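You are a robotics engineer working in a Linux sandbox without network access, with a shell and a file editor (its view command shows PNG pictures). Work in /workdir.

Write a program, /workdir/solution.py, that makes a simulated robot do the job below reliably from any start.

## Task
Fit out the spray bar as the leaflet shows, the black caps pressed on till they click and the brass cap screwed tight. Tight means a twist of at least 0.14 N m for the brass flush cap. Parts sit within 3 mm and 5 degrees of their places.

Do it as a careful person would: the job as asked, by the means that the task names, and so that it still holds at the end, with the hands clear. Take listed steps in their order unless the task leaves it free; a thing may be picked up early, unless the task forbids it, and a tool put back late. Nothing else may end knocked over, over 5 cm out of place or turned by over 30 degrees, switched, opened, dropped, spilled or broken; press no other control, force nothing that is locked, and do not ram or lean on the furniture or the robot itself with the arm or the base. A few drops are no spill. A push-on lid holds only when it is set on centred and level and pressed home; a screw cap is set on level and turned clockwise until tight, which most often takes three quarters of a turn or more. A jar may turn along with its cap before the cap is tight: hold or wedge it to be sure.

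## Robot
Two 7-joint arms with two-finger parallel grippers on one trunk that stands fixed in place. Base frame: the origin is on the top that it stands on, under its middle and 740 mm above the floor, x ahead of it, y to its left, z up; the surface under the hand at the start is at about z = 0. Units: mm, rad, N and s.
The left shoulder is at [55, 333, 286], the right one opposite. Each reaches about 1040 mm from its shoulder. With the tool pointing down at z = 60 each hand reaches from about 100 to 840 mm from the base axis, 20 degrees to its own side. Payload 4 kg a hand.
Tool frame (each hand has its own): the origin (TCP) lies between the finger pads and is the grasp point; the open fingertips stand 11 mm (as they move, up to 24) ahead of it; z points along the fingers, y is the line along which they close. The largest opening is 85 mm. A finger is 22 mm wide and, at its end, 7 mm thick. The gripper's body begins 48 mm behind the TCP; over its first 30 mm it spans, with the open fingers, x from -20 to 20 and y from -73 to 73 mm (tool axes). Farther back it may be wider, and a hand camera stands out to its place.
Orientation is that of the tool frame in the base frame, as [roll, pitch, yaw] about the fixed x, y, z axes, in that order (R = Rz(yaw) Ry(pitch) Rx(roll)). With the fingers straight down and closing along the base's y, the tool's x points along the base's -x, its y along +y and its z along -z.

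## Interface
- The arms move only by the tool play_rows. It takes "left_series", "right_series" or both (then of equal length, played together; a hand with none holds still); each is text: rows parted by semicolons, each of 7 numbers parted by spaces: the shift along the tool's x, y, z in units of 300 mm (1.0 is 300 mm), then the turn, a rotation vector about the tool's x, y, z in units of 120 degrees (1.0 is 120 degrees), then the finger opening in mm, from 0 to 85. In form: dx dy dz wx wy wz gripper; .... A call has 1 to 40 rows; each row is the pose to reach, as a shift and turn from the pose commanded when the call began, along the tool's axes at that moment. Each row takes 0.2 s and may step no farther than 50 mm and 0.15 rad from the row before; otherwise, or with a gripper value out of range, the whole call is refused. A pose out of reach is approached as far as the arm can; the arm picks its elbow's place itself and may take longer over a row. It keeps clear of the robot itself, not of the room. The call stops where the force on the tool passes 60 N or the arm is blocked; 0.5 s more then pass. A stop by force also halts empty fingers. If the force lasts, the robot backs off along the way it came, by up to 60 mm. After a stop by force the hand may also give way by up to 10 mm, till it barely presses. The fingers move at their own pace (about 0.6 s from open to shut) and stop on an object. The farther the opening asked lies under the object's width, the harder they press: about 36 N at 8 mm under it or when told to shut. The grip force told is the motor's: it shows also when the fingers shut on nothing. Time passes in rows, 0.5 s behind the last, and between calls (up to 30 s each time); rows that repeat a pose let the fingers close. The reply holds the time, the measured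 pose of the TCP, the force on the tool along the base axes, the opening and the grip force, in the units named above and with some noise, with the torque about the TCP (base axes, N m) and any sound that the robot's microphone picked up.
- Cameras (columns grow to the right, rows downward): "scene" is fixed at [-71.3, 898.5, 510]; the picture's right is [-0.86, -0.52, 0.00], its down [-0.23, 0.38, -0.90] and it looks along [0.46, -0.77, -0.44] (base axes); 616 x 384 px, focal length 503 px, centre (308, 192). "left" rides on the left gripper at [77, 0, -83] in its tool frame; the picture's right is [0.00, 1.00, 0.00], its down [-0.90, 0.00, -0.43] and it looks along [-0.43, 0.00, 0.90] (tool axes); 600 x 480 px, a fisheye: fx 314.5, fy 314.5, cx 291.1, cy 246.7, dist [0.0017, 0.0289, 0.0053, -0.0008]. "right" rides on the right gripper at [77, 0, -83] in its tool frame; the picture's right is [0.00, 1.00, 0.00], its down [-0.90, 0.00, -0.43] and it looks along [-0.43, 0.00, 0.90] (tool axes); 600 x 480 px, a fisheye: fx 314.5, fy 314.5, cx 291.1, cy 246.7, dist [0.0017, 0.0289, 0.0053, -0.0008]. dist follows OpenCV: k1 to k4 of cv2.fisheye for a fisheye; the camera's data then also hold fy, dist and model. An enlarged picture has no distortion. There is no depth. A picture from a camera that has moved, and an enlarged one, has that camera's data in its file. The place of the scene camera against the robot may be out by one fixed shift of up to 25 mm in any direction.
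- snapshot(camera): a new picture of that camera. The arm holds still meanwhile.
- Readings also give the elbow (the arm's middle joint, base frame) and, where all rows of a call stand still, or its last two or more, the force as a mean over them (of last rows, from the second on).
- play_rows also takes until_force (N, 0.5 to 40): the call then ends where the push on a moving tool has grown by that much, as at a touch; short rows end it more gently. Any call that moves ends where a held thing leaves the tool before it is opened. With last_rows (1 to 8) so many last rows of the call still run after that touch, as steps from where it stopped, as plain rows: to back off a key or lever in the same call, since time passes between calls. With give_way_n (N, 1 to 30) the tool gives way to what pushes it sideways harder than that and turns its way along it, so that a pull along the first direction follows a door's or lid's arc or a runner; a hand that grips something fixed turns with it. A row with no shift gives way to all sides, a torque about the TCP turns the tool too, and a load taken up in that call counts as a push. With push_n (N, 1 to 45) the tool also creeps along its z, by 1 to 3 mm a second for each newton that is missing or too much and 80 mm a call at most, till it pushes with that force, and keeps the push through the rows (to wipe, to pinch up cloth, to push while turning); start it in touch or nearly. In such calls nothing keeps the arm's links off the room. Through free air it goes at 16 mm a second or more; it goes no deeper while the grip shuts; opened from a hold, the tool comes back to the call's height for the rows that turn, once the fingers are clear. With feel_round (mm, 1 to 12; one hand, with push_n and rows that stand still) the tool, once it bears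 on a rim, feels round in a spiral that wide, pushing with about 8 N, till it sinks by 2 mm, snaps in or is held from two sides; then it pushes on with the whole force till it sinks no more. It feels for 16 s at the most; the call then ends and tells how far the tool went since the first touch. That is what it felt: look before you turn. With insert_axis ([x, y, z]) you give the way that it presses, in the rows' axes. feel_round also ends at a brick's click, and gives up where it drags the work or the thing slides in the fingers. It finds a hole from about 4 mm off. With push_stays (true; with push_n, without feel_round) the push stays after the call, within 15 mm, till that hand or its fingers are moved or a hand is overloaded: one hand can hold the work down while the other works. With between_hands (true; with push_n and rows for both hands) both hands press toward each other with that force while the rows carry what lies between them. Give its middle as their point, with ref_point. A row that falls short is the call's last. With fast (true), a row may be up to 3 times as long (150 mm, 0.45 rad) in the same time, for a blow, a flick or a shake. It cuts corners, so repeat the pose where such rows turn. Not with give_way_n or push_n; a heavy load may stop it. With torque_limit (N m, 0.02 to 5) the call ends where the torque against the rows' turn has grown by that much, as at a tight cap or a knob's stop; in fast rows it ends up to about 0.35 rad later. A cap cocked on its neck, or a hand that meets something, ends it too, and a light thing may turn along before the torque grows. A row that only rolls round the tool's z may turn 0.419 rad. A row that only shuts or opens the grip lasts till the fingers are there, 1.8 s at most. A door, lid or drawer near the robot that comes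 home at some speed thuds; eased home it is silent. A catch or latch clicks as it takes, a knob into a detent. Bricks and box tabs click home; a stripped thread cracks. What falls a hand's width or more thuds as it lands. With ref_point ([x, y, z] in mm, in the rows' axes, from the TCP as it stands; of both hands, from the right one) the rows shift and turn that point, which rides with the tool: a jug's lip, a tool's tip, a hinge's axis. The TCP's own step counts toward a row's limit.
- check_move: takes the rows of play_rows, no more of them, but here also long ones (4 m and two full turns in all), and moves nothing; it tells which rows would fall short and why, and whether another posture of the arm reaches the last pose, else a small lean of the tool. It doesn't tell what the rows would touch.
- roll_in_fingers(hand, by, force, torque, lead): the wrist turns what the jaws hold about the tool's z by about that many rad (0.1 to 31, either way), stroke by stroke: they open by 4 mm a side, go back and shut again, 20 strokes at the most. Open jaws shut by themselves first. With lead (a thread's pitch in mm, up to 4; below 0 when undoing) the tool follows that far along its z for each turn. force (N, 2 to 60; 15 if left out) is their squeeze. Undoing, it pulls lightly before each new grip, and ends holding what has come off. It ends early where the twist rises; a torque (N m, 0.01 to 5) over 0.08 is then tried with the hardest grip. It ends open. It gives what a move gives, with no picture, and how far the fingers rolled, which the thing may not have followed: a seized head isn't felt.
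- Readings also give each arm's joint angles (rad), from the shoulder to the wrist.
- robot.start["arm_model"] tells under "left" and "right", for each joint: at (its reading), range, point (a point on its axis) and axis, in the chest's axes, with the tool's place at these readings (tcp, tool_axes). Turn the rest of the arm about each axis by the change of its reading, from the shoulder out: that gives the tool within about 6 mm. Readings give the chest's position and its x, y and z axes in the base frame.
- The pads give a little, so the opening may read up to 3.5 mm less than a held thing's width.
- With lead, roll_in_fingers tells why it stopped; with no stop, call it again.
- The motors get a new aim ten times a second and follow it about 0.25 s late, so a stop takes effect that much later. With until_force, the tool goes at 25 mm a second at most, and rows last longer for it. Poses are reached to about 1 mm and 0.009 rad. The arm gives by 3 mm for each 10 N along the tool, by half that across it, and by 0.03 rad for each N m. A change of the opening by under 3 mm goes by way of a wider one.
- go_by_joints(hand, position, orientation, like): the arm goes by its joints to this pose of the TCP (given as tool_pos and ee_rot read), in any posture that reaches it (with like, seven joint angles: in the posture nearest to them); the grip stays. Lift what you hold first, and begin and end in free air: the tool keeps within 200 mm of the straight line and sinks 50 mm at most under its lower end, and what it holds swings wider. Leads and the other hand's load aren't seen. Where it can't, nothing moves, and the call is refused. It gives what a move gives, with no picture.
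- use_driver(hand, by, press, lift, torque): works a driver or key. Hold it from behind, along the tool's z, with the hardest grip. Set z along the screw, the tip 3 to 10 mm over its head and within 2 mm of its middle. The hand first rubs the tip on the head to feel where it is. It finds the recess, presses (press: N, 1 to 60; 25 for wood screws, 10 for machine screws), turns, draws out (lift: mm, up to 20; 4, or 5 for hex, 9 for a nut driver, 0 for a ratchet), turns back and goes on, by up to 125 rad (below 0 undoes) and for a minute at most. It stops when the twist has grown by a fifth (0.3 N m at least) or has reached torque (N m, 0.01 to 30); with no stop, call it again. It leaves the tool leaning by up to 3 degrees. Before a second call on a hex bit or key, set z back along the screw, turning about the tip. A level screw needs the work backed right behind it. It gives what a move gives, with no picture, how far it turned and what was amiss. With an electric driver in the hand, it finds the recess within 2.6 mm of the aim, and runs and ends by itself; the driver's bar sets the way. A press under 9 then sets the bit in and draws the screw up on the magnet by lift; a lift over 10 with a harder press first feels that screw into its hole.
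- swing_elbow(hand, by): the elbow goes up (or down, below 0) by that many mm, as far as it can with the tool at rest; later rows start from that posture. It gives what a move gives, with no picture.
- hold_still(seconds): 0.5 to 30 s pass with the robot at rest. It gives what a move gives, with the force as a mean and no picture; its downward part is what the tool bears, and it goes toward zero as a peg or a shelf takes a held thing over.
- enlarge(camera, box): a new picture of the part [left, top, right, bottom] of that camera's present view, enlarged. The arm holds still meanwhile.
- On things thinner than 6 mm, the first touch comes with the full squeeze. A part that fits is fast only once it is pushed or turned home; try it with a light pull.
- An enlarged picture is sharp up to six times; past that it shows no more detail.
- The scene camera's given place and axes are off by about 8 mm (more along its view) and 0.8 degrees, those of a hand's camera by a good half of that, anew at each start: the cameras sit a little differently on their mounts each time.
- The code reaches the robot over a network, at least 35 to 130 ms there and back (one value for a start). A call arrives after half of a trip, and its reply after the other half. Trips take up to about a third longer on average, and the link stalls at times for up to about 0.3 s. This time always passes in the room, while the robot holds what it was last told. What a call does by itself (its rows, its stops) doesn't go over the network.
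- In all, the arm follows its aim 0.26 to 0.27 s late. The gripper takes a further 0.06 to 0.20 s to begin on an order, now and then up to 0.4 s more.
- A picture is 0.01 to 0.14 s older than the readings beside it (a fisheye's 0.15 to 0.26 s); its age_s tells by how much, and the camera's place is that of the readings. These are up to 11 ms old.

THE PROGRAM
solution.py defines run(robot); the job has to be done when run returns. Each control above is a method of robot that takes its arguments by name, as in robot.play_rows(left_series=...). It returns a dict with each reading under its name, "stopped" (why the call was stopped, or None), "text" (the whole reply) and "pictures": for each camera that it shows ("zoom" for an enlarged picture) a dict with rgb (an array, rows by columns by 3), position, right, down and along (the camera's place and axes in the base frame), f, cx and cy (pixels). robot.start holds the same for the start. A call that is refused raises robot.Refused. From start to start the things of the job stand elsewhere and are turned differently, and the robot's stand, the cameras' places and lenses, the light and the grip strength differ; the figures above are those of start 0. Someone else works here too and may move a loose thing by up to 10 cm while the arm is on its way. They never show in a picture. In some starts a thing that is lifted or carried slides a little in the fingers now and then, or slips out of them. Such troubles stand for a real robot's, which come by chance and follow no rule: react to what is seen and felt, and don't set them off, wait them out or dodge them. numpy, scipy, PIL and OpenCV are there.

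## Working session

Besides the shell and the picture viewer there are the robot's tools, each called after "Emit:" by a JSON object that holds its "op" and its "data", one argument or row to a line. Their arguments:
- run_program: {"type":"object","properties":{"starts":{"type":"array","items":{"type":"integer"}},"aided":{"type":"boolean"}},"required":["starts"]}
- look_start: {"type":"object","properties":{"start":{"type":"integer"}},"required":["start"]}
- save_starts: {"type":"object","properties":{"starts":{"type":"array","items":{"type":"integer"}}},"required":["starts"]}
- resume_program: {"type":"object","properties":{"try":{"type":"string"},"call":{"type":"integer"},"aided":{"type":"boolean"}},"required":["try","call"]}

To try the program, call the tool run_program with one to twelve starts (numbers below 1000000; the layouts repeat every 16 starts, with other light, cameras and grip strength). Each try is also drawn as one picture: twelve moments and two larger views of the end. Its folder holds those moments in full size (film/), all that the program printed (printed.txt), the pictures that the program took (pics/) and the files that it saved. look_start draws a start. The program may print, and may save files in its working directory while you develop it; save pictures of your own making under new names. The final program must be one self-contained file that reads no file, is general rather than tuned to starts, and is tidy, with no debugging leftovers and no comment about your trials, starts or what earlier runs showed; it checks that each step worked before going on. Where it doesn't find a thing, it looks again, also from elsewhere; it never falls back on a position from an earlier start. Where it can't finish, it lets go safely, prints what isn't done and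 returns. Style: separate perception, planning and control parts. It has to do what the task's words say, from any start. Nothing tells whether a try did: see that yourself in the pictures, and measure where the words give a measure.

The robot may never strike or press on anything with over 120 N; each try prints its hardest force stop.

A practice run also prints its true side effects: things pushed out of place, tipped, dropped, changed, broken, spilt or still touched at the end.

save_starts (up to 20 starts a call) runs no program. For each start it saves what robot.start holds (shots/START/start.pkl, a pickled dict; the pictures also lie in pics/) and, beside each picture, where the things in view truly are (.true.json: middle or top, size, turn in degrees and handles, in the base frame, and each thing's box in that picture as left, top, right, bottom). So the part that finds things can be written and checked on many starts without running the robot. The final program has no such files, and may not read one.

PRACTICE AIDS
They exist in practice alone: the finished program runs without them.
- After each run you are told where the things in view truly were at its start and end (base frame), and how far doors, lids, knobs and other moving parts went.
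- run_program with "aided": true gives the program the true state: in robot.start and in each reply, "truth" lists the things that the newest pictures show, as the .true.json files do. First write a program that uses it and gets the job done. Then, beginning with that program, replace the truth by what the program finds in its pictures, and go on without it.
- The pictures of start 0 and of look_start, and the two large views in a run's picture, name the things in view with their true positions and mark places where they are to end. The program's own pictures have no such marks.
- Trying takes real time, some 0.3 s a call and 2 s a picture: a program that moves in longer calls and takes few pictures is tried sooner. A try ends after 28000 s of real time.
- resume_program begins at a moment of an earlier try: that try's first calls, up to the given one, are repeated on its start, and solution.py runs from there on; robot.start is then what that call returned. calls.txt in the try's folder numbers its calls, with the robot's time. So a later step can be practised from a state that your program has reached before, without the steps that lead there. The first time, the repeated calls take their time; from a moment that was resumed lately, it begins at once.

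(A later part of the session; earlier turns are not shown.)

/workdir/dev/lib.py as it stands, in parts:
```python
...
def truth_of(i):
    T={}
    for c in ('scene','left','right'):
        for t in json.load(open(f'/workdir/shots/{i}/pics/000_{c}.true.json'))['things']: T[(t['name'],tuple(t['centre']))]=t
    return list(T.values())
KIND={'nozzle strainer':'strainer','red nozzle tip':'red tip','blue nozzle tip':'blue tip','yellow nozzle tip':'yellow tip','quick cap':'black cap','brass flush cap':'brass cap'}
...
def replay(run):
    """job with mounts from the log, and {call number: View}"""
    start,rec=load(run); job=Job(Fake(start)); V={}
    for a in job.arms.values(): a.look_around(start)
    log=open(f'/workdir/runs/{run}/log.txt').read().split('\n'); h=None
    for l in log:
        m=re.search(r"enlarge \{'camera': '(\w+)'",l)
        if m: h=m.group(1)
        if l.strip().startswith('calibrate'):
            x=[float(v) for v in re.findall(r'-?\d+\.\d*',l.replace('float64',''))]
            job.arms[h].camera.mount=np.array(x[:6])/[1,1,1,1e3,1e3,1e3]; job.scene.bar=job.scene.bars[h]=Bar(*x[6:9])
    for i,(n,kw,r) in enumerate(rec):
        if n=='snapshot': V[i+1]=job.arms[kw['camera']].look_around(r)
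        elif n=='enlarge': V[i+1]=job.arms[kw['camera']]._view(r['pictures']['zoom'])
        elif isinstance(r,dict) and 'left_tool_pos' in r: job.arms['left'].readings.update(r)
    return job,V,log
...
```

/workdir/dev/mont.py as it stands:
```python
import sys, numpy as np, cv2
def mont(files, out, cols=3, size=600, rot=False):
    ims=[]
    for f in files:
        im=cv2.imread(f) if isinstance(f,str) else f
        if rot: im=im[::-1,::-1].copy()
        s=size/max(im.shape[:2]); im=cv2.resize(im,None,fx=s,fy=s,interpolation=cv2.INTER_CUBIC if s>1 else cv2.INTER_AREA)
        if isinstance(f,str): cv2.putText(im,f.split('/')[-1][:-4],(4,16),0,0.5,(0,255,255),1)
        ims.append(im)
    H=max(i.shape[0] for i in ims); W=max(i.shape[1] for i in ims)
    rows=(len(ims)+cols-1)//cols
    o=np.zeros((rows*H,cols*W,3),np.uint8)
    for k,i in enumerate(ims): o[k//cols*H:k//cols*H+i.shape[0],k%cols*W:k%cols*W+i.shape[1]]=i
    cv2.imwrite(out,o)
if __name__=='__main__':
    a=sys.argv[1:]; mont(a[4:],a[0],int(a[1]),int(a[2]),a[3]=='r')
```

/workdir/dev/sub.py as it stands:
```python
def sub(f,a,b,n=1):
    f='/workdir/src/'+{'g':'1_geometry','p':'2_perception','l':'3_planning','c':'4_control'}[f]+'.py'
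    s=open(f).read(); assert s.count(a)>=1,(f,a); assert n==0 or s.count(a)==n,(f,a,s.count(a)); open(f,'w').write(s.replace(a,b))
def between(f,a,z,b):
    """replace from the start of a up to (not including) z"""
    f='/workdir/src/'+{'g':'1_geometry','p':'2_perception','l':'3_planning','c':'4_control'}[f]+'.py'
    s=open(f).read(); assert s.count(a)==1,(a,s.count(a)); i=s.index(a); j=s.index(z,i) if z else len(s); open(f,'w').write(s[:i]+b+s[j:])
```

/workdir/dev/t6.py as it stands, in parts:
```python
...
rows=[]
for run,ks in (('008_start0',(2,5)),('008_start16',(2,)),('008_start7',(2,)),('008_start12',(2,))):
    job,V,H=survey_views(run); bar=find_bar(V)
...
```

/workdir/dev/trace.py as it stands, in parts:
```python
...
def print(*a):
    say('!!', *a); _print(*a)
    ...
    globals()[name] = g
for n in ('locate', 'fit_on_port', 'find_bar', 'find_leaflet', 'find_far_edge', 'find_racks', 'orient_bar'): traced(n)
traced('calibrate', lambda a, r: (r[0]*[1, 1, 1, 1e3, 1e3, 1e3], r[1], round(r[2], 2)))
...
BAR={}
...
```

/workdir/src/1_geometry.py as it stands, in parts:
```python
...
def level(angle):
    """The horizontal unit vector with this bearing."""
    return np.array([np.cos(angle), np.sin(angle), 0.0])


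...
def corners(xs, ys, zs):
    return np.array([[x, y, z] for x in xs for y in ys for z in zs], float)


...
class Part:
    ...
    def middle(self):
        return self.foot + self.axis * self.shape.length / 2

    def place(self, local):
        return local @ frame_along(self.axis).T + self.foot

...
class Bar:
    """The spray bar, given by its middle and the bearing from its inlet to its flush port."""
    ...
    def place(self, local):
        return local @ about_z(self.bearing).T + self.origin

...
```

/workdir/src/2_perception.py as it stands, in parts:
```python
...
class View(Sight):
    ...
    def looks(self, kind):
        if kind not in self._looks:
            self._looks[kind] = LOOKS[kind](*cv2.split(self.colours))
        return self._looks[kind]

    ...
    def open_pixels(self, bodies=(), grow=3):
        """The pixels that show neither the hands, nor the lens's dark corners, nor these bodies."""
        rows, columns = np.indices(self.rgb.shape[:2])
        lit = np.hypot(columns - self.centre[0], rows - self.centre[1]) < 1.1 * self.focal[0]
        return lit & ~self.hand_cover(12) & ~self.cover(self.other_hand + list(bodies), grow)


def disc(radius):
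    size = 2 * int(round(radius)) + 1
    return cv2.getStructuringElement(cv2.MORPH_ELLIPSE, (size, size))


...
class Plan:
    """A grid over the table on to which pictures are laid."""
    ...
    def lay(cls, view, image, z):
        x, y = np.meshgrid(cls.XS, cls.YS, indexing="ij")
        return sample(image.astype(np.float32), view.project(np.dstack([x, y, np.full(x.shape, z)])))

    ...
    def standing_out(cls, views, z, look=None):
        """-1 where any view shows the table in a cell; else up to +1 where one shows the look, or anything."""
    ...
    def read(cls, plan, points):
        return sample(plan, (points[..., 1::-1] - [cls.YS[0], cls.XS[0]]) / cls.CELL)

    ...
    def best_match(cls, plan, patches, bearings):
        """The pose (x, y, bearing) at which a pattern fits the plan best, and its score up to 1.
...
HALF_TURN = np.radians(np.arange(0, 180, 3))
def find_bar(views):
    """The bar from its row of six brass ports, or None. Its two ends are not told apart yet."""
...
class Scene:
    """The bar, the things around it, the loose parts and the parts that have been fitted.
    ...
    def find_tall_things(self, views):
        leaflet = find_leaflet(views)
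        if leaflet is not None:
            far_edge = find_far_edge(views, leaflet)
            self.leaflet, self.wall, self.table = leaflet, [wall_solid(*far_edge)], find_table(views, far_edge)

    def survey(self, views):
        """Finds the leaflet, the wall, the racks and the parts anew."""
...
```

Emit:
{"op": "run_program", "data": {
  "starts": [2,3,4,5,6,9,10,11,13,14,15,1]
}}

```text
start 2: the program ran to its end; ended at 54 s after 43 calls; force stops 0; side effects: none; picture: runs/015_start2/film.png
truly, at the start (base frame, mm): nozzle strainer middle [628.0, 319.0, 15.0], turned -137.0 degrees; red nozzle tip middle [531.0, -347.0, 13.0], turned 3.0 degrees; nozzle strainer middle [425.0, -53.0, 15.0], turned 102.0 degrees; blue nozzle tip middle [274.0, -433.0, 13.0], turned 65.0 degrees; nozzle strainer middle [101.0, 220.0, 15.0], turned -108.0 degrees; yellow nozzle tip middle [136.0, -151.0, 13.0], turned 157.0 degrees; nozzle strainer middle [265.0, 213.0, 15.0], turned 123.0 degrees; blue nozzle tip middle [407.0, -134.0, 13.0], turned -137.0 degrees; nozzle strainer middle [282.0, 30.0, 15.0], turned 55.0 degrees; red nozzle tip middle [541.0, -244.0, 13.0], turned 146.0 degrees; quick cap middle [122.0, 111.0, 13.0], turned -24.0 degrees; quick cap middle [326.0, 444.0, 13.0], turned -170.0 degrees; quick cap middle [180.0, 262.0, 13.0], turned -165.0 degrees; quick cap middle [224.0, -57.0, 13.0], turned 38.0 degrees; quick cap middle [321.0, -206.0, 13.0], turned 109.0 degrees; brass flush cap middle [299.0, -344.0, 11.0], turned -140.0 degrees
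truly, at the end (base frame, mm): nozzle strainer middle [628.0, 319.0, 15.0], turned -137.0 degrees; red nozzle tip middle [531.0, -347.0, 13.0], turned 3.0 degrees; nozzle strainer middle [425.0, -53.0, 15.0], turned 102.0 degrees; blue nozzle tip middle [274.0, -433.0, 13.0], turned 65.0 degrees; nozzle strainer middle [101.0, 220.0, 15.0], turned -108.0 degrees; yellow nozzle tip middle [136.0, -151.0, 13.0], turned 157.0 degrees; nozzle strainer middle [265.0, 213.0, 15.0], turned 123.0 degrees; blue nozzle tip middle [407.0, -134.0, 13.0], turned -137.0 degrees; nozzle strainer middle [282.0, 30.0, 15.0], turned 55.0 degrees; red nozzle tip middle [541.0, -244.0, 13.0], turned 146.0 degrees; quick cap middle [122.0, 111.0, 13.0], turned -24.0 degrees; quick cap middle [326.0, 444.0, 13.0], turned -170.0 degrees; quick cap middle [180.0, 262.0, 13.0], turned -165.0 degrees; quick cap middle [224.0, -57.0, 13.0], turned 38.0 degrees; quick cap middle [321.0, -206.0, 13.0], turned 109.0 degrees; brass flush cap middle [299.0, -344.0, 11.0], turned -140.0 degrees
Not done: (survey only).
sim 54 s, real 109 s, cpu 21 s, calls 43

start 3: the program ran to its end; ended at 57 s after 43 calls; force stops 0; side effects: none; picture: runs/015_start3/film.png
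truly, at the start (base frame, mm): nozzle strainer middle [558.0, 437.0, 15.0], turned 157.0 degrees; red nozzle tip middle [324.0, -166.0, 13.0], turned -112.0 degrees; nozzle strainer middle [330.0, 447.0, 15.0], turned -102.0 degrees; blue nozzle tip middle [246.0, -41.0, 13.0], turned -119.0 degrees; nozzle strainer middle [383.0, 213.0, 15.0], turned 155.0 degrees; yellow nozzle tip middle [343.0, -10.0, 13.0], turned -152.0 degrees; nozzle strainer middle [453.0, 199.0, 15.0], turned 28.0 degrees; blue nozzle tip middle [506.0, -90.0, 13.0], turned -92.0 degrees; nozzle strainer middle [413.0, 284.0, 15.0], turned 147.0 degrees; red nozzle tip middle [289.0, -58.0, 13.0], turned -7.0 degrees; quick cap middle [418.0, 104.0, 13.0], turned 112.0 degrees; quick cap middle [192.0, 336.0, 13.0], turned 36.0 degrees; quick cap middle [280.0, 375.0, 13.0], turned 17.0 degrees; quick cap middle [266.0, 199.0, 13.0], turned 119.0 degrees; quick cap middle [118.0, -73.0, 13.0], turned -57.0 degrees; brass flush cap middle [332.0, -300.0, 11.0], turned -162.0 degrees
truly, at the end (base frame, mm): nozzle strainer middle [558.0, 437.0, 15.0], turned 157.0 degrees; red nozzle tip middle [324.0, -166.0, 13.0], turned -112.0 degrees; nozzle strainer middle [330.0, 447.0, 15.0], turned -102.0 degrees; blue nozzle tip middle [246.0, -41.0, 13.0], turned -119.0 degrees; nozzle strainer middle [383.0, 213.0, 15.0], turned 155.0 degrees; yellow nozzle tip middle [343.0, -10.0, 13.0], turned -152.0 degrees; nozzle strainer middle [453.0, 199.0, 15.0], turned 28.0 degrees; blue nozzle tip middle [506.0, -90.0, 13.0], turned -92.0 degrees; nozzle strainer middle [413.0, 284.0, 15.0], turned 147.0 degrees; red nozzle tip middle [289.0, -58.0, 13.0], turned -7.0 degrees; quick cap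 middle [418.0, 104.0, 13.0], turned 112.0 degrees; quick cap middle [192.0, 336.0, 13.0], turned 36.0 degrees; quick cap middle [280.0, 375.0, 13.0], turned 17.0 degrees; quick cap middle [266.0, 199.0, 13.0], turned 119.0 degrees; quick cap middle [118.0, -73.0, 13.0], turned -57.0 degrees; brass flush cap middle [332.0, -300.0, 11.0], turned -162.0 degrees
Not done: (survey only).
sim 57 s, real 102 s, cpu 20 s, calls 43

start 4: the program ran to its end; ended at 56 s after 43 calls; force stops 0; side effects: none; picture: runs/015_start4/film.png
truly, at the start (base frame, mm): nozzle strainer middle [309.0, 405.0, 15.0], turned -131.0 degrees; red nozzle tip middle [263.0, -217.0, 13.0], turned 54.0 degrees; nozzle strainer middle [136.0, 264.0, 15.0], turned 5.0 degrees; blue nozzle tip middle [524.0, -310.0, 13.0], turned 50.0 degrees; nozzle strainer middle [355.0, 7.0, 15.0], turned 78.0 degrees; yellow nozzle tip middle [414.0, 143.0, 13.0], turned -162.0 degrees; nozzle strainer middle [152.0, 180.0, 15.0], turned -15.0 degrees; blue nozzle tip middle [218.0, -240.0, 13.0], turned 32.0 degrees; nozzle strainer middle [312.0, 323.0, 15.0], turned 104.0 degrees; red nozzle tip middle [427.0, 27.0, 13.0], turned -23.0 degrees; quick cap middle [281.0, 238.0, 13.0], turned -12.0 degrees; quick cap middle [382.0, 549.0, 13.0], turned 154.0 degrees; quick cap middle [364.0, 126.0, 13.0], turned -109.0 degrees; quick cap middle [146.0, 27.0, 13.0], turned 2.0 degrees; quick cap middle [318.0, -361.0, 13.0], turned 86.0 degrees; brass flush cap middle [281.0, -287.0, 11.0], turned -17.0 degrees
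truly, at the end (base frame, mm): nozzle strainer middle [309.0, 405.0, 15.0], turned -131.0 degrees; red nozzle tip middle [263.0, -217.0, 13.0], turned 54.0 degrees; nozzle strainer middle [136.0, 264.0, 15.0], turned 5.0 degrees; blue nozzle tip middle [524.0, -310.0, 13.0], turned 50.0 degrees; nozzle strainer middle [355.0, 7.0, 15.0], turned 78.0 degrees; yellow nozzle tip middle [414.0, 143.0, 13.0], turned -162.0 degrees; nozzle strainer middle [152.0, 180.0, 15.0], turned -15.0 degrees; blue nozzle tip middle [218.0, -240.0, 13.0], turned 32.0 degrees; nozzle strainer middle [312.0, 323.0, 15.0], turned 104.0 degrees; red nozzle tip middle [427.0, 27.0, 13.0], turned -23.0 degrees; quick cap middle [281.0, 238.0, 13.0], turned -12.0 degrees; quick cap middle [382.0, 549.0, 13.0], turned 154.0 degrees; quick cap middle [364.0, 126.0, 13.0], turned -109.0 degrees; quick cap middle [146.0, 27.0, 13.0], turned 2.0 degrees; quick cap middle [318.0, -361.0, 13.0], turned 86.0 degrees; brass flush cap middle [281.0, -287.0, 11.0], turned -17.0 degrees
Not done: (survey only).
sim 56 s, real 108 s, cpu 21 s, calls 43

start 5: the program ran to its end; ended at 52 s after 43 calls; force stops 0; side effects: none; picture: runs/015_start5/film.png
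truly, at the start (base frame, mm): nozzle strainer middle [265.0, 434.0, 15.0], turned -156.0 degrees; red nozzle tip middle [402.0, 106.0, 13.0], turned -118.0 degrees; nozzle strainer middle [197.0, 102.0, 15.0], turned 25.0 degrees; blue nozzle tip middle [115.0, -65.0, 13.0], turned -154.0 degrees; nozzle strainer middle [323.0, 390.0, 15.0], turned -68.0 degrees; yellow nozzle tip middle [556.0, -274.0, 13.0], turned 139.0 degrees; nozzle strainer middle [445.0, 537.0, 15.0], turned -21.0 degrees; blue nozzle tip middle [279.0, -343.0, 13.0], turned -160.0 degrees; nozzle strainer middle [527.0, 326.0, 15.0], turned 124.0 degrees; red nozzle tip middle [531.0, -228.0, 13.0], turned 76.0 degrees; quick cap middle [388.0, 53.0, 13.0], turned -46.0 degrees; quick cap middle [219.0, 38.0, 13.0], turned -134.0 degrees; quick cap middle [233.0, 187.0, 13.0], turned -82.0 degrees; quick cap middle [223.0, -302.0, 13.0], turned -155.0 degrees; quick cap middle [405.0, -10.0, 13.0], turned -59.0 degrees; brass flush cap middle [492.0, -446.0, 11.0], turned -6.0 degrees
truly, at the end (base frame, mm): nozzle strainer middle [265.0, 434.0, 15.0], turned -156.0 degrees; red nozzle tip middle [402.0, 106.0, 13.0], turned -118.0 degrees; nozzle strainer middle [197.0, 102.0, 15.0], turned 25.0 degrees; blue nozzle tip middle [115.0, -65.0, 13.0], turned -154.0 degrees; nozzle strainer middle [323.0, 390.0, 15.0], turned -68.0 degrees; yellow nozzle tip middle [556.0, -274.0, 13.0], turned 139.0 degrees; nozzle strainer middle [445.0, 537.0, 15.0], turned -21.0 degrees; blue nozzle tip middle [279.0, -343.0, 13.0], turned -160.0 degrees; nozzle strainer middle [527.0, 326.0, 15.0], turned 124.0 degrees; red nozzle tip middle [531.0, -228.0, 13.0], turned 76.0 degrees; quick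 cap middle [388.0, 53.0, 13.0], turned -46.0 degrees; quick cap middle [219.0, 38.0, 13.0], turned -134.0 degrees; quick cap middle [233.0, 187.0, 13.0], turned -82.0 degrees; quick cap middle [223.0, -302.0, 13.0], turned -155.0 degrees; quick cap middle [405.0, -10.0, 13.0], turned -59.0 degrees; brass flush cap middle [492.0, -446.0, 11.0], turned -6.0 degrees
Not done: (survey only).
sim 52 s, real 105 s, cpu 20 s, calls 43

start 6: the program ran to its end; ended at 60 s after 45 calls; force stops 0; side effects: none; picture: runs/015_start6/film.png
truly, at the start (base frame, mm): nozzle strainer middle [242.0, 247.0, 15.0], turned -35.0 degrees; red nozzle tip middle [493.0, -119.0, 9.0], turned 129.0 degrees; nozzle strainer middle [354.0, 112.0, 21.0], turned -51.0 degrees; blue nozzle tip middle [301.0, -302.0, 13.0], turned -57.0 degrees; nozzle strainer middle [234.0, 373.0, 15.0], turned 154.0 degrees; yellow nozzle tip middle [340.0, -144.0, 13.0], turned 54.0 degrees; nozzle strainer middle [144.0, 30.0, 15.0], turned -68.0 degrees; blue nozzle tip middle [404.0, -15.0, 13.0], turned -34.0 degrees; nozzle strainer middle [236.0, 101.0, 15.0], turned -61.0 degrees; red nozzle tip middle [109.0, -97.0, 13.0], turned 54.0 degrees; quick cap middle [500.0, 474.0, 13.0], turned -54.0 degrees; quick cap middle [115.0, 195.0, 13.0], turned 134.0 degrees; quick cap middle [431.0, 138.0, 13.0], turned 76.0 degrees; quick cap middle [264.0, -176.0, 13.0], turned 60.0 degrees; quick cap middle [276.0, 10.0, 13.0], turned 36.0 degrees; brass flush cap middle [421.0, 79.0, 11.0], turned -124.0 degrees
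truly, at the end (base frame, mm): nozzle strainer middle [242.0, 247.0, 15.0], turned -35.0 degrees; red nozzle tip middle [493.0, -119.0, 9.0], turned 129.0 degrees; nozzle strainer middle [354.0, 112.0, 21.0], turned -51.0 degrees; blue nozzle tip middle [301.0, -302.0, 13.0], turned -57.0 degrees; nozzle strainer middle [234.0, 373.0, 15.0], turned 154.0 degrees; yellow nozzle tip middle [340.0, -144.0, 13.0], turned 54.0 degrees; nozzle strainer middle [144.0, 30.0, 15.0], turned -68.0 degrees; blue nozzle tip middle [404.0, -15.0, 13.0], turned -34.0 degrees; nozzle strainer middle [236.0, 101.0, 15.0], turned -61.0 degrees; red nozzle tip middle [109.0, -97.0, 13.0], turned 54.0 degrees; quick cap middle [500.0, 474.0, 13.0], turned -54.0 degrees; quick cap middle [115.0, 195.0, 13.0], turned 134.0 degrees; quick cap middle [431.0, 138.0, 13.0], turned 76.0 degrees; quick cap middle [264.0, -176.0, 13.0], turned 60.0 degrees; quick cap middle [276.0, 10.0, 13.0], turned 36.0 degrees; brass flush cap middle [421.0, 79.0, 11.0], turned -124.0 degrees
Not done: (survey only).
sim 59 s, real 99 s, cpu 20 s, calls 45

start 9: the program ran to its end; ended at 54 s after 44 calls; force stops 0; side effects: none; picture: runs/015_start9/film.png
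truly, at the start (base frame, mm): nozzle strainer middle [319.0, 287.0, 15.0], turned -158.0 degrees; red nozzle tip middle [490.0, -134.0, 13.0], turned -153.0 degrees; nozzle strainer middle [521.0, 284.0, 15.0], turned -60.0 degrees; blue nozzle tip middle [456.0, 28.0, 13.0], turned -119.0 degrees; nozzle strainer middle [209.0, 181.0, 15.0], turned -8.0 degrees; yellow nozzle tip middle [101.0, -174.0, 13.0], turned -103.0 degrees; nozzle strainer middle [253.0, 36.0, 15.0], turned 45.0 degrees; blue nozzle tip middle [546.0, -241.0, 13.0], turned 124.0 degrees; nozzle strainer middle [397.0, 37.0, 15.0], turned 164.0 degrees; red nozzle tip middle [300.0, -400.0, 13.0], turned 126.0 degrees; quick cap middle [172.0, 320.0, 13.0], turned 144.0 degrees; quick cap middle [177.0, -25.0, 13.0], turned 141.0 degrees; quick cap middle [510.0, 487.0, 13.0], turned -54.0 degrees; quick cap middle [411.0, -21.0, 13.0], turned -61.0 degrees; quick cap middle [365.0, -209.0, 13.0], turned -145.0 degrees; brass flush cap middle [441.0, -93.0, 11.0], turned -4.0 degrees
truly, at the end (base frame, mm): nozzle strainer middle [319.0, 287.0, 15.0], turned -158.0 degrees; red nozzle tip middle [490.0, -134.0, 13.0], turned -153.0 degrees; nozzle strainer middle [521.0, 284.0, 15.0], turned -60.0 degrees; blue nozzle tip middle [456.0, 28.0, 13.0], turned -119.0 degrees; nozzle strainer middle [209.0, 181.0, 15.0], turned -8.0 degrees; yellow nozzle tip middle [101.0, -174.0, 13.0], turned -103.0 degrees; nozzle strainer middle [253.0, 36.0, 15.0], turned 45.0 degrees; blue nozzle tip middle [546.0, -241.0, 13.0], turned 124.0 degrees; nozzle strainer middle [397.0, 37.0, 15.0], turned 164.0 degrees; red nozzle tip middle [300.0, -400.0, 13.0], turned 126.0 degrees; quick cap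 middle [172.0, 320.0, 13.0], turned 144.0 degrees; quick cap middle [177.0, -25.0, 13.0], turned 141.0 degrees; quick cap middle [510.0, 487.0, 13.0], turned -54.0 degrees; quick cap middle [411.0, -21.0, 13.0], turned -61.0 degrees; quick cap middle [365.0, -209.0, 13.0], turned -145.0 degrees; brass flush cap middle [441.0, -93.0, 11.0], turned -4.0 degrees
Not done: (survey only).
sim 54 s, real 98 s, cpu 20 s, calls 44

start 10: the program ran to its end; ended at 58 s after 43 calls; force stops 0; side effects: none; picture: runs/015_start10/film.png
truly, at the start (base frame, mm): nozzle strainer middle [162.0, 282.0, 15.0], turned 124.0 degrees; red nozzle tip middle [217.0, -153.0, 13.0], turned -109.0 degrees; nozzle strainer middle [375.0, 108.0, 15.0], turned -99.0 degrees; blue nozzle tip middle [383.0, 46.0, 13.0], turned 152.0 degrees; nozzle strainer middle [95.0, 513.0, 15.0], turned -77.0 degrees; yellow nozzle tip middle [204.0, -110.0, 13.0], turned 149.0 degrees; nozzle strainer middle [354.0, 540.0, 8.0], turned -72.0 degrees; blue nozzle tip middle [383.0, -271.0, 13.0], turned 157.0 degrees; nozzle strainer middle [314.0, 285.0, 15.0], turned 128.0 degrees; red nozzle tip middle [308.0, 12.0, 13.0], turned -31.0 degrees; quick cap middle [342.0, 234.0, 13.0], turned -146.0 degrees; quick cap middle [226.0, 397.0, 13.0], turned 116.0 degrees; quick cap middle [484.0, 531.0, 13.0], turned 88.0 degrees; quick cap middle [311.0, 173.0, 13.0], turned -10.0 degrees; quick cap middle [178.0, 89.0, 13.0], turned 169.0 degrees; brass flush cap middle [132.0, -132.0, 11.0], turned -44.0 degrees
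truly, at the end (base frame, mm): nozzle strainer middle [162.0, 282.0, 15.0], turned 124.0 degrees; red nozzle tip middle [217.0, -153.0, 13.0], turned -109.0 degrees; nozzle strainer middle [375.0, 108.0, 15.0], turned -99.0 degrees; blue nozzle tip middle [383.0, 46.0, 13.0], turned 152.0 degrees; nozzle strainer middle [95.0, 513.0, 15.0], turned -77.0 degrees; yellow nozzle tip middle [204.0, -110.0, 13.0], turned 149.0 degrees; nozzle strainer middle [354.0, 540.0, 8.0], turned -72.0 degrees; blue nozzle tip middle [383.0, -271.0, 13.0], turned 157.0 degrees; nozzle strainer middle [314.0, 285.0, 15.0], turned 128.0 degrees; red nozzle tip middle [308.0, 12.0, 13.0], turned -31.0 degrees; quick cap middle [342.0, 234.0, 13.0], turned -146.0 degrees; quick cap middle [226.0, 397.0, 13.0], turned 116.0 degrees; quick cap middle [484.0, 531.0, 13.0], turned 88.0 degrees; quick cap middle [311.0, 173.0, 13.0], turned -10.0 degrees; quick cap middle [178.0, 89.0, 13.0], turned 169.0 degrees; brass flush cap middle [132.0, -132.0, 11.0], turned -44.0 degrees
Not done: (survey only).
sim 58 s, real 101 s, cpu 21 s, calls 43

start 11: the program ran to its end; ended at 54 s after 43 calls; force stops 0; side effects: none; picture: runs/015_start11/film.png
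truly, at the start (base frame, mm): nozzle strainer middle [298.0, 339.0, 15.0], turned 4.0 degrees; red nozzle tip middle [301.0, -301.0, 9.0], turned -126.0 degrees; nozzle strainer middle [318.0, 147.0, 15.0], turned 128.0 degrees; blue nozzle tip middle [239.0, -445.0, 13.0], turned -95.0 degrees; nozzle strainer middle [472.0, 446.0, 15.0], turned 36.0 degrees; yellow nozzle tip middle [500.0, -172.0, 13.0], turned -107.0 degrees; nozzle strainer middle [375.0, 166.0, 15.0], turned -149.0 degrees; blue nozzle tip middle [295.0, 42.0, 13.0], turned 133.0 degrees; nozzle strainer middle [390.0, 89.0, 15.0], turned 175.0 degrees; red nozzle tip middle [236.0, -216.0, 13.0], turned -4.0 degrees; quick cap middle [366.0, -9.0, 13.0], turned -170.0 degrees; quick cap middle [317.0, 285.0, 13.0], turned -13.0 degrees; quick cap middle [338.0, 540.0, 13.0], turned -98.0 degrees; quick cap middle [496.0, -285.0, 13.0], turned -85.0 degrees; quick cap middle [235.0, -160.0, 13.0], turned -30.0 degrees; brass flush cap middle [241.0, -326.0, 11.0], turned -150.0 degrees
truly, at the end (base frame, mm): nozzle strainer middle [298.0, 339.0, 15.0], turned 4.0 degrees; red nozzle tip middle [301.0, -301.0, 9.0], turned -126.0 degrees; nozzle strainer middle [318.0, 147.0, 15.0], turned 128.0 degrees; blue nozzle tip middle [239.0, -445.0, 13.0], turned -95.0 degrees; nozzle strainer middle [472.0, 446.0, 15.0], turned 36.0 degrees; yellow nozzle tip middle [500.0, -172.0, 13.0], turned -107.0 degrees; nozzle strainer middle [375.0, 166.0, 15.0], turned -149.0 degrees; blue nozzle tip middle [295.0, 42.0, 13.0], turned 133.0 degrees; nozzle strainer middle [390.0, 89.0, 15.0], turned 175.0 degrees; red nozzle tip middle [236.0, -216.0, 13.0], turned -4.0 degrees; quick cap middle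 [366.0, -9.0, 13.0], turned -170.0 degrees; quick cap middle [317.0, 285.0, 13.0], turned -13.0 degrees; quick cap middle [338.0, 540.0, 13.0], turned -98.0 degrees; quick cap middle [496.0, -285.0, 13.0], turned -85.0 degrees; quick cap middle [235.0, -160.0, 13.0], turned -30.0 degrees; brass flush cap middle [241.0, -326.0, 11.0], turned -150.0 degrees
Not done: (survey only).
sim 54 s, real 103 s, cpu 21 s, calls 43

start 13: the program ran to its end; ended at 56 s after 45 calls; force stops 0; side effects: none; picture: runs/015_start13/film.png
truly, at the start (base frame, mm): nozzle strainer middle [180.0, 142.0, 15.0], turned -168.0 degrees; red nozzle tip middle [185.0, -87.0, 13.0], turned 160.0 degrees; nozzle strainer middle [372.0, 428.0, 15.0], turned -175.0 degrees; blue nozzle tip middle [349.0, -265.0, 13.0], turned -91.0 degrees; nozzle strainer middle [560.0, 177.0, 15.0], turned -76.0 degrees; yellow nozzle tip middle [415.0, -139.0, 13.0], turned -104.0 degrees; nozzle strainer middle [235.0, 30.0, 15.0], turned 180.0 degrees; blue nozzle tip middle [310.0, -425.0, 13.0], turned 26.0 degrees; nozzle strainer middle [347.0, 370.0, 15.0], turned 105.0 degrees; red nozzle tip middle [254.0, -214.0, 13.0], turned -131.0 degrees; quick cap middle [211.0, 382.0, 13.0], turned -76.0 degrees; quick cap middle [477.0, 56.0, 13.0], turned 22.0 degrees; quick cap middle [368.0, 203.0, 13.0], turned 71.0 degrees; quick cap middle [341.0, 135.0, 13.0], turned -110.0 degrees; quick cap middle [215.0, -16.0, 13.0], turned 12.0 degrees; brass flush cap middle [438.0, -50.0, 11.0], turned -48.0 degrees
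truly, at the end (base frame, mm): nozzle strainer middle [180.0, 142.0, 15.0], turned -168.0 degrees; red nozzle tip middle [185.0, -87.0, 13.0], turned 160.0 degrees; nozzle strainer middle [372.0, 428.0, 15.0], turned -175.0 degrees; blue nozzle tip middle [349.0, -265.0, 13.0], turned -91.0 degrees; nozzle strainer middle [560.0, 177.0, 15.0], turned -76.0 degrees; yellow nozzle tip middle [415.0, -139.0, 13.0], turned -104.0 degrees; nozzle strainer middle [235.0, 30.0, 15.0], turned 180.0 degrees; blue nozzle tip middle [310.0, -425.0, 13.0], turned 26.0 degrees; nozzle strainer middle [347.0, 370.0, 15.0], turned 105.0 degrees; red nozzle tip middle [254.0, -214.0, 13.0], turned -131.0 degrees; quick cap middle [211.0, 382.0, 13.0], turned -76.0 degrees; quick cap middle [477.0, 56.0, 13.0], turned 22.0 degrees; quick cap middle [368.0, 203.0, 13.0], turned 71.0 degrees; quick cap middle [341.0, 135.0, 13.0], turned -110.0 degrees; quick cap middle [215.0, -16.0, 13.0], turned 12.0 degrees; brass flush cap middle [438.0, -50.0, 11.0], turned -48.0 degrees
Not done: (survey only).
sim 56 s, real 105 s, cpu 21 s, calls 45

start 14: the program ran to its end; ended at 56 s after 45 calls; force stops 0; side effects: none; picture: runs/015_start14/film.png
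truly, at the start (base frame, mm): nozzle strainer middle [243.0, 223.0, 15.0], turned -94.0 degrees; red nozzle tip middle [217.0, -278.0, 13.0], turned 171.0 degrees; nozzle strainer middle [248.0, 105.0, 15.0], turned -43.0 degrees; blue nozzle tip middle [140.0, -305.0, 13.0], turned -153.0 degrees; nozzle strainer middle [133.0, 133.0, 15.0], turned 173.0 degrees; yellow nozzle tip middle [127.0, -450.0, 13.0], turned 34.0 degrees; nozzle strainer middle [267.0, 262.0, 15.0], turned -4.0 degrees; blue nozzle tip middle [188.0, -410.0, 13.0], turned 156.0 degrees; nozzle strainer middle [288.0, -58.0, 15.0], turned 29.0 degrees; red nozzle tip middle [257.0, -249.0, 13.0], turned 174.0 degrees; quick cap middle [151.0, -52.0, 13.0], turned -5.0 degrees; quick cap middle [508.0, 352.0, 13.0], turned 175.0 degrees; quick cap middle [348.0, 27.0, 13.0], turned -128.0 degrees; quick cap middle [130.0, -170.0, 13.0], turned -48.0 degrees; quick cap middle [480.0, -297.0, 13.0], turned 61.0 degrees; brass flush cap middle [201.0, -232.0, 11.0], turned -88.0 degrees
truly, at the end (base frame, mm): nozzle strainer middle [243.0, 223.0, 15.0], turned -94.0 degrees; red nozzle tip middle [217.0, -278.0, 13.0], turned 171.0 degrees; nozzle strainer middle [248.0, 105.0, 15.0], turned -43.0 degrees; blue nozzle tip middle [140.0, -305.0, 13.0], turned -153.0 degrees; nozzle strainer middle [133.0, 133.0, 15.0], turned 173.0 degrees; yellow nozzle tip middle [127.0, -450.0, 13.0], turned 34.0 degrees; nozzle strainer middle [267.0, 262.0, 15.0], turned -4.0 degrees; blue nozzle tip middle [188.0, -410.0, 13.0], turned 156.0 degrees; nozzle strainer middle [288.0, -58.0, 15.0], turned 29.0 degrees; red nozzle tip middle [257.0, -249.0, 13.0], turned 174.0 degrees; quick cap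 middle [151.0, -52.0, 13.0], turned -5.0 degrees; quick cap middle [508.0, 352.0, 13.0], turned 175.0 degrees; quick cap middle [348.0, 27.0, 13.0], turned -128.0 degrees; quick cap middle [130.0, -170.0, 13.0], turned -48.0 degrees; quick cap middle [480.0, -297.0, 13.0], turned 61.0 degrees; brass flush cap middle [201.0, -232.0, 11.0], turned -88.0 degrees
Not done: (survey only).
sim 56 s, real 98 s, cpu 20 s, calls 45

start 15: the program ran to its end; ended at 57 s after 43 calls; force stops 0; side effects: none; picture: runs/015_start15/film.png
truly, at the start (base frame, mm): nozzle strainer middle [274.0, 388.0, 15.0], turned -88.0 degrees; red nozzle tip middle [284.0, -173.0, 13.0], turned -62.0 degrees; nozzle strainer middle [289.0, 334.0, 15.0], turned -84.0 degrees; blue nozzle tip middle [371.0, 191.0, 13.0], turned -155.0 degrees; nozzle strainer middle [200.0, 276.0, 15.0], turned -127.0 degrees; yellow nozzle tip middle [301.0, -98.0, 13.0], turned 47.0 degrees; nozzle strainer middle [383.0, 307.0, 15.0], turned 178.0 degrees; blue nozzle tip middle [257.0, 171.0, 13.0], turned -40.0 degrees; nozzle strainer middle [431.0, 196.0, 15.0], turned 38.0 degrees; red nozzle tip middle [367.0, -81.0, 13.0], turned 157.0 degrees; quick cap middle [538.0, 567.0, 13.0], turned 101.0 degrees; quick cap middle [414.0, 141.0, 13.0], turned -102.0 degrees; quick cap middle [460.0, 291.0, 13.0], turned 153.0 degrees; quick cap middle [240.0, 79.0, 13.0], turned -126.0 degrees; quick cap middle [226.0, -73.0, 13.0], turned -3.0 degrees; brass flush cap middle [566.0, -141.0, 11.0], turned -52.0 degrees
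truly, at the end (base frame, mm): nozzle strainer middle [274.0, 388.0, 15.0], turned -88.0 degrees; red nozzle tip middle [284.0, -173.0, 13.0], turned -62.0 degrees; nozzle strainer middle [289.0, 334.0, 15.0], turned -84.0 degrees; blue nozzle tip middle [371.0, 191.0, 13.0], turned -155.0 degrees; nozzle strainer middle [200.0, 276.0, 15.0], turned -127.0 degrees; yellow nozzle tip middle [301.0, -98.0, 13.0], turned 47.0 degrees; nozzle strainer middle [383.0, 307.0, 15.0], turned 178.0 degrees; blue nozzle tip middle [257.0, 171.0, 13.0], turned -40.0 degrees; nozzle strainer middle [431.0, 196.0, 15.0], turned 38.0 degrees; red nozzle tip middle [367.0, -81.0, 13.0], turned 157.0 degrees; quick cap middle [538.0, 567.0, 13.0], turned 101.0 degrees; quick cap middle [414.0, 141.0, 13.0], turned -102.0 degrees; quick cap middle [460.0, 291.0, 13.0], turned 153.0 degrees; quick cap middle [240.0, 79.0, 13.0], turned -126.0 degrees; quick cap middle [226.0, -73.0, 13.0], turned -3.0 degrees; brass flush cap middle [566.0, -141.0, 11.0], turned -52.0 degrees
Not done: (survey only).
sim 57 s, real 103 s, cpu 20 s, calls 43

start 1: the program ran to its end; ended at 58 s after 43 calls; force stops 0; side effects: none; picture: runs/015_start1/film.png
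truly, at the start (base frame, mm): nozzle strainer middle [134.0, 269.0, 15.0], turned -98.0 degrees; red nozzle tip middle [313.0, -265.0, 13.0], turned 115.0 degrees; nozzle strainer middle [176.0, 272.0, 15.0], turned 36.0 degrees; blue nozzle tip middle [435.0, -68.0, 13.0], turned -116.0 degrees; nozzle strainer middle [345.0, 346.0, 15.0], turned -131.0 degrees; yellow nozzle tip middle [196.0, 96.0, 13.0], turned -77.0 degrees; nozzle strainer middle [368.0, 236.0, 9.0], turned 96.0 degrees; blue nozzle tip middle [323.0, -97.0, 13.0], turned -17.0 degrees; nozzle strainer middle [364.0, 115.0, 15.0], turned 177.0 degrees; red nozzle tip middle [351.0, -40.0, 13.0], turned -9.0 degrees; quick cap middle [574.0, 509.0, 13.0], turned -170.0 degrees; quick cap middle [126.0, 29.0, 13.0], turned -105.0 degrees; quick cap middle [304.0, 511.0, 13.0], turned -24.0 degrees; quick cap middle [371.0, 44.0, 13.0], turned 105.0 degrees; quick cap middle [522.0, -290.0, 13.0], turned 126.0 degrees; brass flush cap middle [121.0, -223.0, 11.0], turned -2.0 degrees
truly, at the end (base frame, mm): nozzle strainer middle [134.0, 269.0, 15.0], turned -98.0 degrees; red nozzle tip middle [313.0, -265.0, 13.0], turned 115.0 degrees; nozzle strainer middle [176.0, 272.0, 15.0], turned 36.0 degrees; blue nozzle tip middle [435.0, -68.0, 13.0], turned -116.0 degrees; nozzle strainer middle [345.0, 346.0, 15.0], turned -131.0 degrees; yellow nozzle tip middle [196.0, 96.0, 13.0], turned -77.0 degrees; nozzle strainer middle [368.0, 236.0, 9.0], turned 96.0 degrees; blue nozzle tip middle [323.0, -97.0, 13.0], turned -17.0 degrees; nozzle strainer middle [364.0, 115.0, 15.0], turned 177.0 degrees; red nozzle tip middle [351.0, -40.0, 13.0], turned -9.0 degrees; quick cap middle [574.0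, 509.0, 13.0], turned -170.0 degrees; quick cap middle [126.0, 29.0, 13.0], turned -105.0 degrees; quick cap middle [304.0, 511.0, 13.0], turned -24.0 degrees; quick cap middle [371.0, 44.0, 13.0], turned 105.0 degrees; quick cap middle [522.0, -290.0, 13.0], turned 126.0 degrees; brass flush cap middle [121.0, -223.0, 11.0], turned -2.0 degrees
Not done: (survey only).
sim 58 s, real 109 s, cpu 20 s, calls 43
```

```bash
cd /workdir; python3 - <<'E'
import sys; sys.path.insert(0,'dev')
from sub import *
between('p','def find_bar(views):','def find_leaflet','''def find_bar(views):
    """The bar from its row of six brass ports, or None. Its two ends are not told apart yet."""
    patches = []
    for x in (np.arange(6) - 2.5) * Bar.PITCH:
        patches += [(x - 9, x + 9, -9, 9, 1.0), (x - 9, x + 9, 22, 26, -0.25), (x - 9, x + 9, -26, -22, -0.25)]
    patches += [(x - 4, x + 4, -9, 9, -0.5) for x in (np.arange(5) - 2) * Bar.PITCH]
    found = []
    for view in views:
        brass = cv2.morphologyEx(view.looks("brass cap"), cv2.MORPH_CLOSE, disc(5))
        plan = Plan.lay(view, (2 * brass - 1) * view.open_pixels(), 56)
        found.append(Plan.best_match(plan, patches, HALF_TURN))
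    (x, y, bearing), score = max(found, key=lambda f: f[1])
    if score < 0.6:
        return None

    # The brass inlet can pass for a port, so the feet decide where the row begins.
    plan = Plan.standing_out(views, 4)
    toes = corners(np.r_[-90:-69:4, 70:91:4], np.r_[-36:-25:5, 26:37:5], (0,))
    bars = [Bar(*(level(bearing)[:2] * shift * Bar.PITCH + [x, y]), bearing) for shift in (0, -1, 1)]
    return max(bars, key=lambda bar: Plan.read(plan, bar.place(toes)).mean())


''')
E
cat > dev/t15.py <<'E'
from lib import *
RUNS=['015_start%d'%i for i in (1,2,3,4,5,6,9,10,11,13,14,15)]+['008_start0','008_start16','014_start7','009_start8','012_start12']
def rounds(run):
    job,V,log=replay(run)
    ns=[int(l.split()[0]) for l in log if ' snapshot' in l]
    marks=[i for i,l in enumerate(log) if 'find_bar' in l]
    first=[int(l.split()[0]) for l in log[:marks[0]] if ' snapshot' in l]
    R=[[V[n] for n in first]]
    if run.startswith('015'): R.append([V[n] for n in ns if n not in first])
    return job,R
if __name__=='__main__':
  for run in RUNS:
    if len(sys.argv)>1 and run not in sys.argv[1:]: continue
    job,R=rounds(run); T=truth_of(int(run.split('start')[1])); T=[(KIND[t['name']],np.array(t['centre'])) for t in T if t['name'] in KIND]
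    for views in R:
        sc=Scene(); sc.find_tall_things(views); sc.bar=b=find_bar(views)
        if b is None: print(run,'NO BAR'); continue
        plan=Plan.standing_out(views,4); toes=corners(np.r_[-90:-69:4, 70:91:4], np.r_[-36:-25:5, 26:37:5], (0,))
        f=[Plan.read(plan,b.place(toes+[s*46,0,0])).mean() for s in (-1,0,1)]
        sc.survey(views)
        L=list(sc.loose); miss=[]
        for k,c in T:
            m=[p for p in L if p.kind==k and np.linalg.norm(p.middle[:2]-c[:2])<25]
            if m: L.remove(min(m,key=lambda p:np.linalg.norm(p.middle[:2]-c[:2])))
            else: miss.append((k,*c[:2].astype(int).tolist()))
        print(run,len(views),b.origin[:2].round(),round(np.degrees(b.bearing)),np.round(f,2),len(sc.racks),'MISS',miss,'EXTRA',[(p.kind,*p.foot[:2].astype(int).tolist()) for p in L],flush=True)
E
cd dev; python3 t15.py
```

```text
015_start1 6 [270.  86.] 90 [-0.35  0.59 -0.4 ] 2 MISS [('yellow tip', 196, 96)] EXTRA [('brass cap', 263, 263), ('brass cap', 252, -33), ('brass cap', 198, 89), ('brass cap', 252, 194), ('brass cap', 251, 144), ('brass cap', 250, 94), ('brass cap', 248, 44), ('brass cap', 247, -5)]
015_start1 6 [267.  87.] 90 [-0.62  0.76 -0.68] 2 MISS [('yellow tip', 196, 96)] EXTRA [('brass cap', 255, 106), ('brass cap', 254, 56), ('brass cap', 254, 6), ('brass cap', 197, 102), ('brass cap', 263, 254)]
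015_start2 6 [312. -26.] 90 [-0.57  0.68 -0.59] 2 MISS [] EXTRA [('brass cap', 307, 135)]
015_start2 6 [310. -18.] 90 [-0.58  0.58 -0.45] 2 MISS [] EXTRA [('brass cap', 322, -68), ('brass cap', 323, -16), ('brass cap', 322, 34), ('brass cap', 316, 131)]
015_start3 6 [317. 176.] 90 [-0.35  0.86 -0.65] 2 MISS [] EXTRA [('brass cap', 312, 340)]
015_start3 6 [317. 178.] 90 [-0.41  1.   -0.53] 2 MISS [] EXTRA [('blue tip', 182, 1111), ('black cap', 206, 1121), ('black cap', 225, 825), ('black cap', 195, 824), ('brass cap', 316, 352)]
015_start4 6 [262.  30.] 90 [-0.54  0.52 -0.41] 2 MISS [] EXTRA [('brass cap', 260, 194)]
015_start4 6 [263.  30.] 90 [-0.66  0.88 -0.52] 2 MISS [] EXTRA [('strainer', -44, -628), ('strainer', 111, -615), ('brass cap', 259, 190)]
015_start5 6 [318.  32.] 90 [-0.47  0.84 -0.26] 2 MISS [] EXTRA [('brass cap', 314, 209), ('brass cap', 313, 193)]
015_start5 6 [318.  30.] 90 [-0.49  0.97 -0.3 ] 2 MISS [] EXTRA [('brass cap', 316, 170), ('brass cap', 319, 194)]
015_start6 6 [313.  28.] 90 [-0.59  0.71 -0.2 ] 2 MISS [('yellow tip', 340, -144)] EXTRA [('brass cap', 341, -149), ('brass cap', 313, 185)]
015_start6 6 [314.  26.] 90 [-0.71  1.   -0.24] 2 MISS [] EXTRA [('brass cap', 315, 188)]
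015_start9 6 [310.  29.] 90 [-0.57  0.68 -0.38] 2 MISS [] EXTRA [('brass cap', 304, 187)]
015_start9 6 [310.  32.] 90 [-0.61  0.99 -0.5 ] 2 MISS [] EXTRA [('brass cap', 311, 190)]
015_start10 6 [218. 127.] 90 [-0.09  0.64  0.23] 2 MISS [] EXTRA [('brass cap', 207, 288)]
015_start10 6 [219. 132.] 90 [-0.41  0.86 -0.04] 2 MISS [('yellow tip', 204, -110)] EXTRA [('brass cap', 208, -110), ('brass cap', 213, 303)]
015_start11 6 [268.  26.] 91 [-0.42  0.49 -0.1 ] 2 MISS [] EXTRA [('brass cap', 253, 194), ('brass cap', 243, -87), ('yellow tip', 240, 166), ('brass cap', 241, 115), ('brass cap', 241, 63), ('brass cap', 241, 12), ('brass cap', 242, -38)]
015_start11 6 [270.  28.] 90 [-0.72  0.76 -0.53] 2 MISS [] EXTRA [('strainer', 72, -586), ('brass cap', 250, 77), ('brass cap', 251, 26), ('brass cap', 251, -23), ('brass cap', 251, -74), ('brass cap', 265, 188)]
015_start13 6 [320. -18.] 90 [-0.6   0.73 -0.42] 2 MISS [] EXTRA [('brass cap', 309, -45), ('brass cap', 312, 130)]
015_start13 6 [311. -26.] 90 [-0.65  0.48 -0.24] 2 MISS [] EXTRA [('brass cap', 326, -44), ('brass cap', 326, 6), ('brass cap', 325, 57), ('brass cap', 325, 108), ('brass cap', 318, 140)]
015_start14 6 [218. -22.] 90 [-0.05  0.7   0.35] 2 MISS [] EXTRA [('brass cap', 210, 137)]
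015_start14 6 [219. -20.] 90 [-0.54  0.74 -0.14] 3 MISS [] EXTRA [('brass cap', 213, 135)]
015_start15 6 [309. 178.] 90 [-0.59  0.81 -0.5 ] 2 MISS [] EXTRA [('brass cap', 304, 343)]
015_start15 6 [307. 177.] 90 [-0.64  0.79 -0.49] 2 MISS [] EXTRA [('blue tip', 169, 1105), ('black cap', 191, 1114), ('brass cap', 307, 332), ('black cap', 242, 824), ('black cap', 215, 823), ('black cap', 180, 822)]
008_start0 6 [320. 129.] 89 [-0.32  0.8  -0.39] 2 MISS [] EXTRA [('brass cap', 315, 290), ('strainer', 180, -494), ('strainer', 260, -497)]
008_start16 6 [314. 126.] 90 [-0.41  0.83 -0.35] 2 MISS [] EXTRA [('brass cap', 311, 284)]
014_start7 6 [265. 126.] 90 [-0.45  0.68 -0.02] 2 MISS [] EXTRA [('brass cap', 257, 287), ('strainer', 220, -500)]Traceback (most recent call last):
  File "/workdir/dev/t15.py", line 14, in <module>
    job,R=rounds(run); T=truth_of(int(run.split('start')[1])); T=[(KIND[t['name']],np.array(t['centre'])) for t in T if t['name'] in KIND]
          ~~~~~~^^^^^
  File "/workdir/dev/t15.py", line 7, in rounds
    first=[int(l.split()[0]) for l in log[:marks[0]] if ' snapshot' in l]
                                           ~~~~~^^^
IndexError: list index out of range
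```

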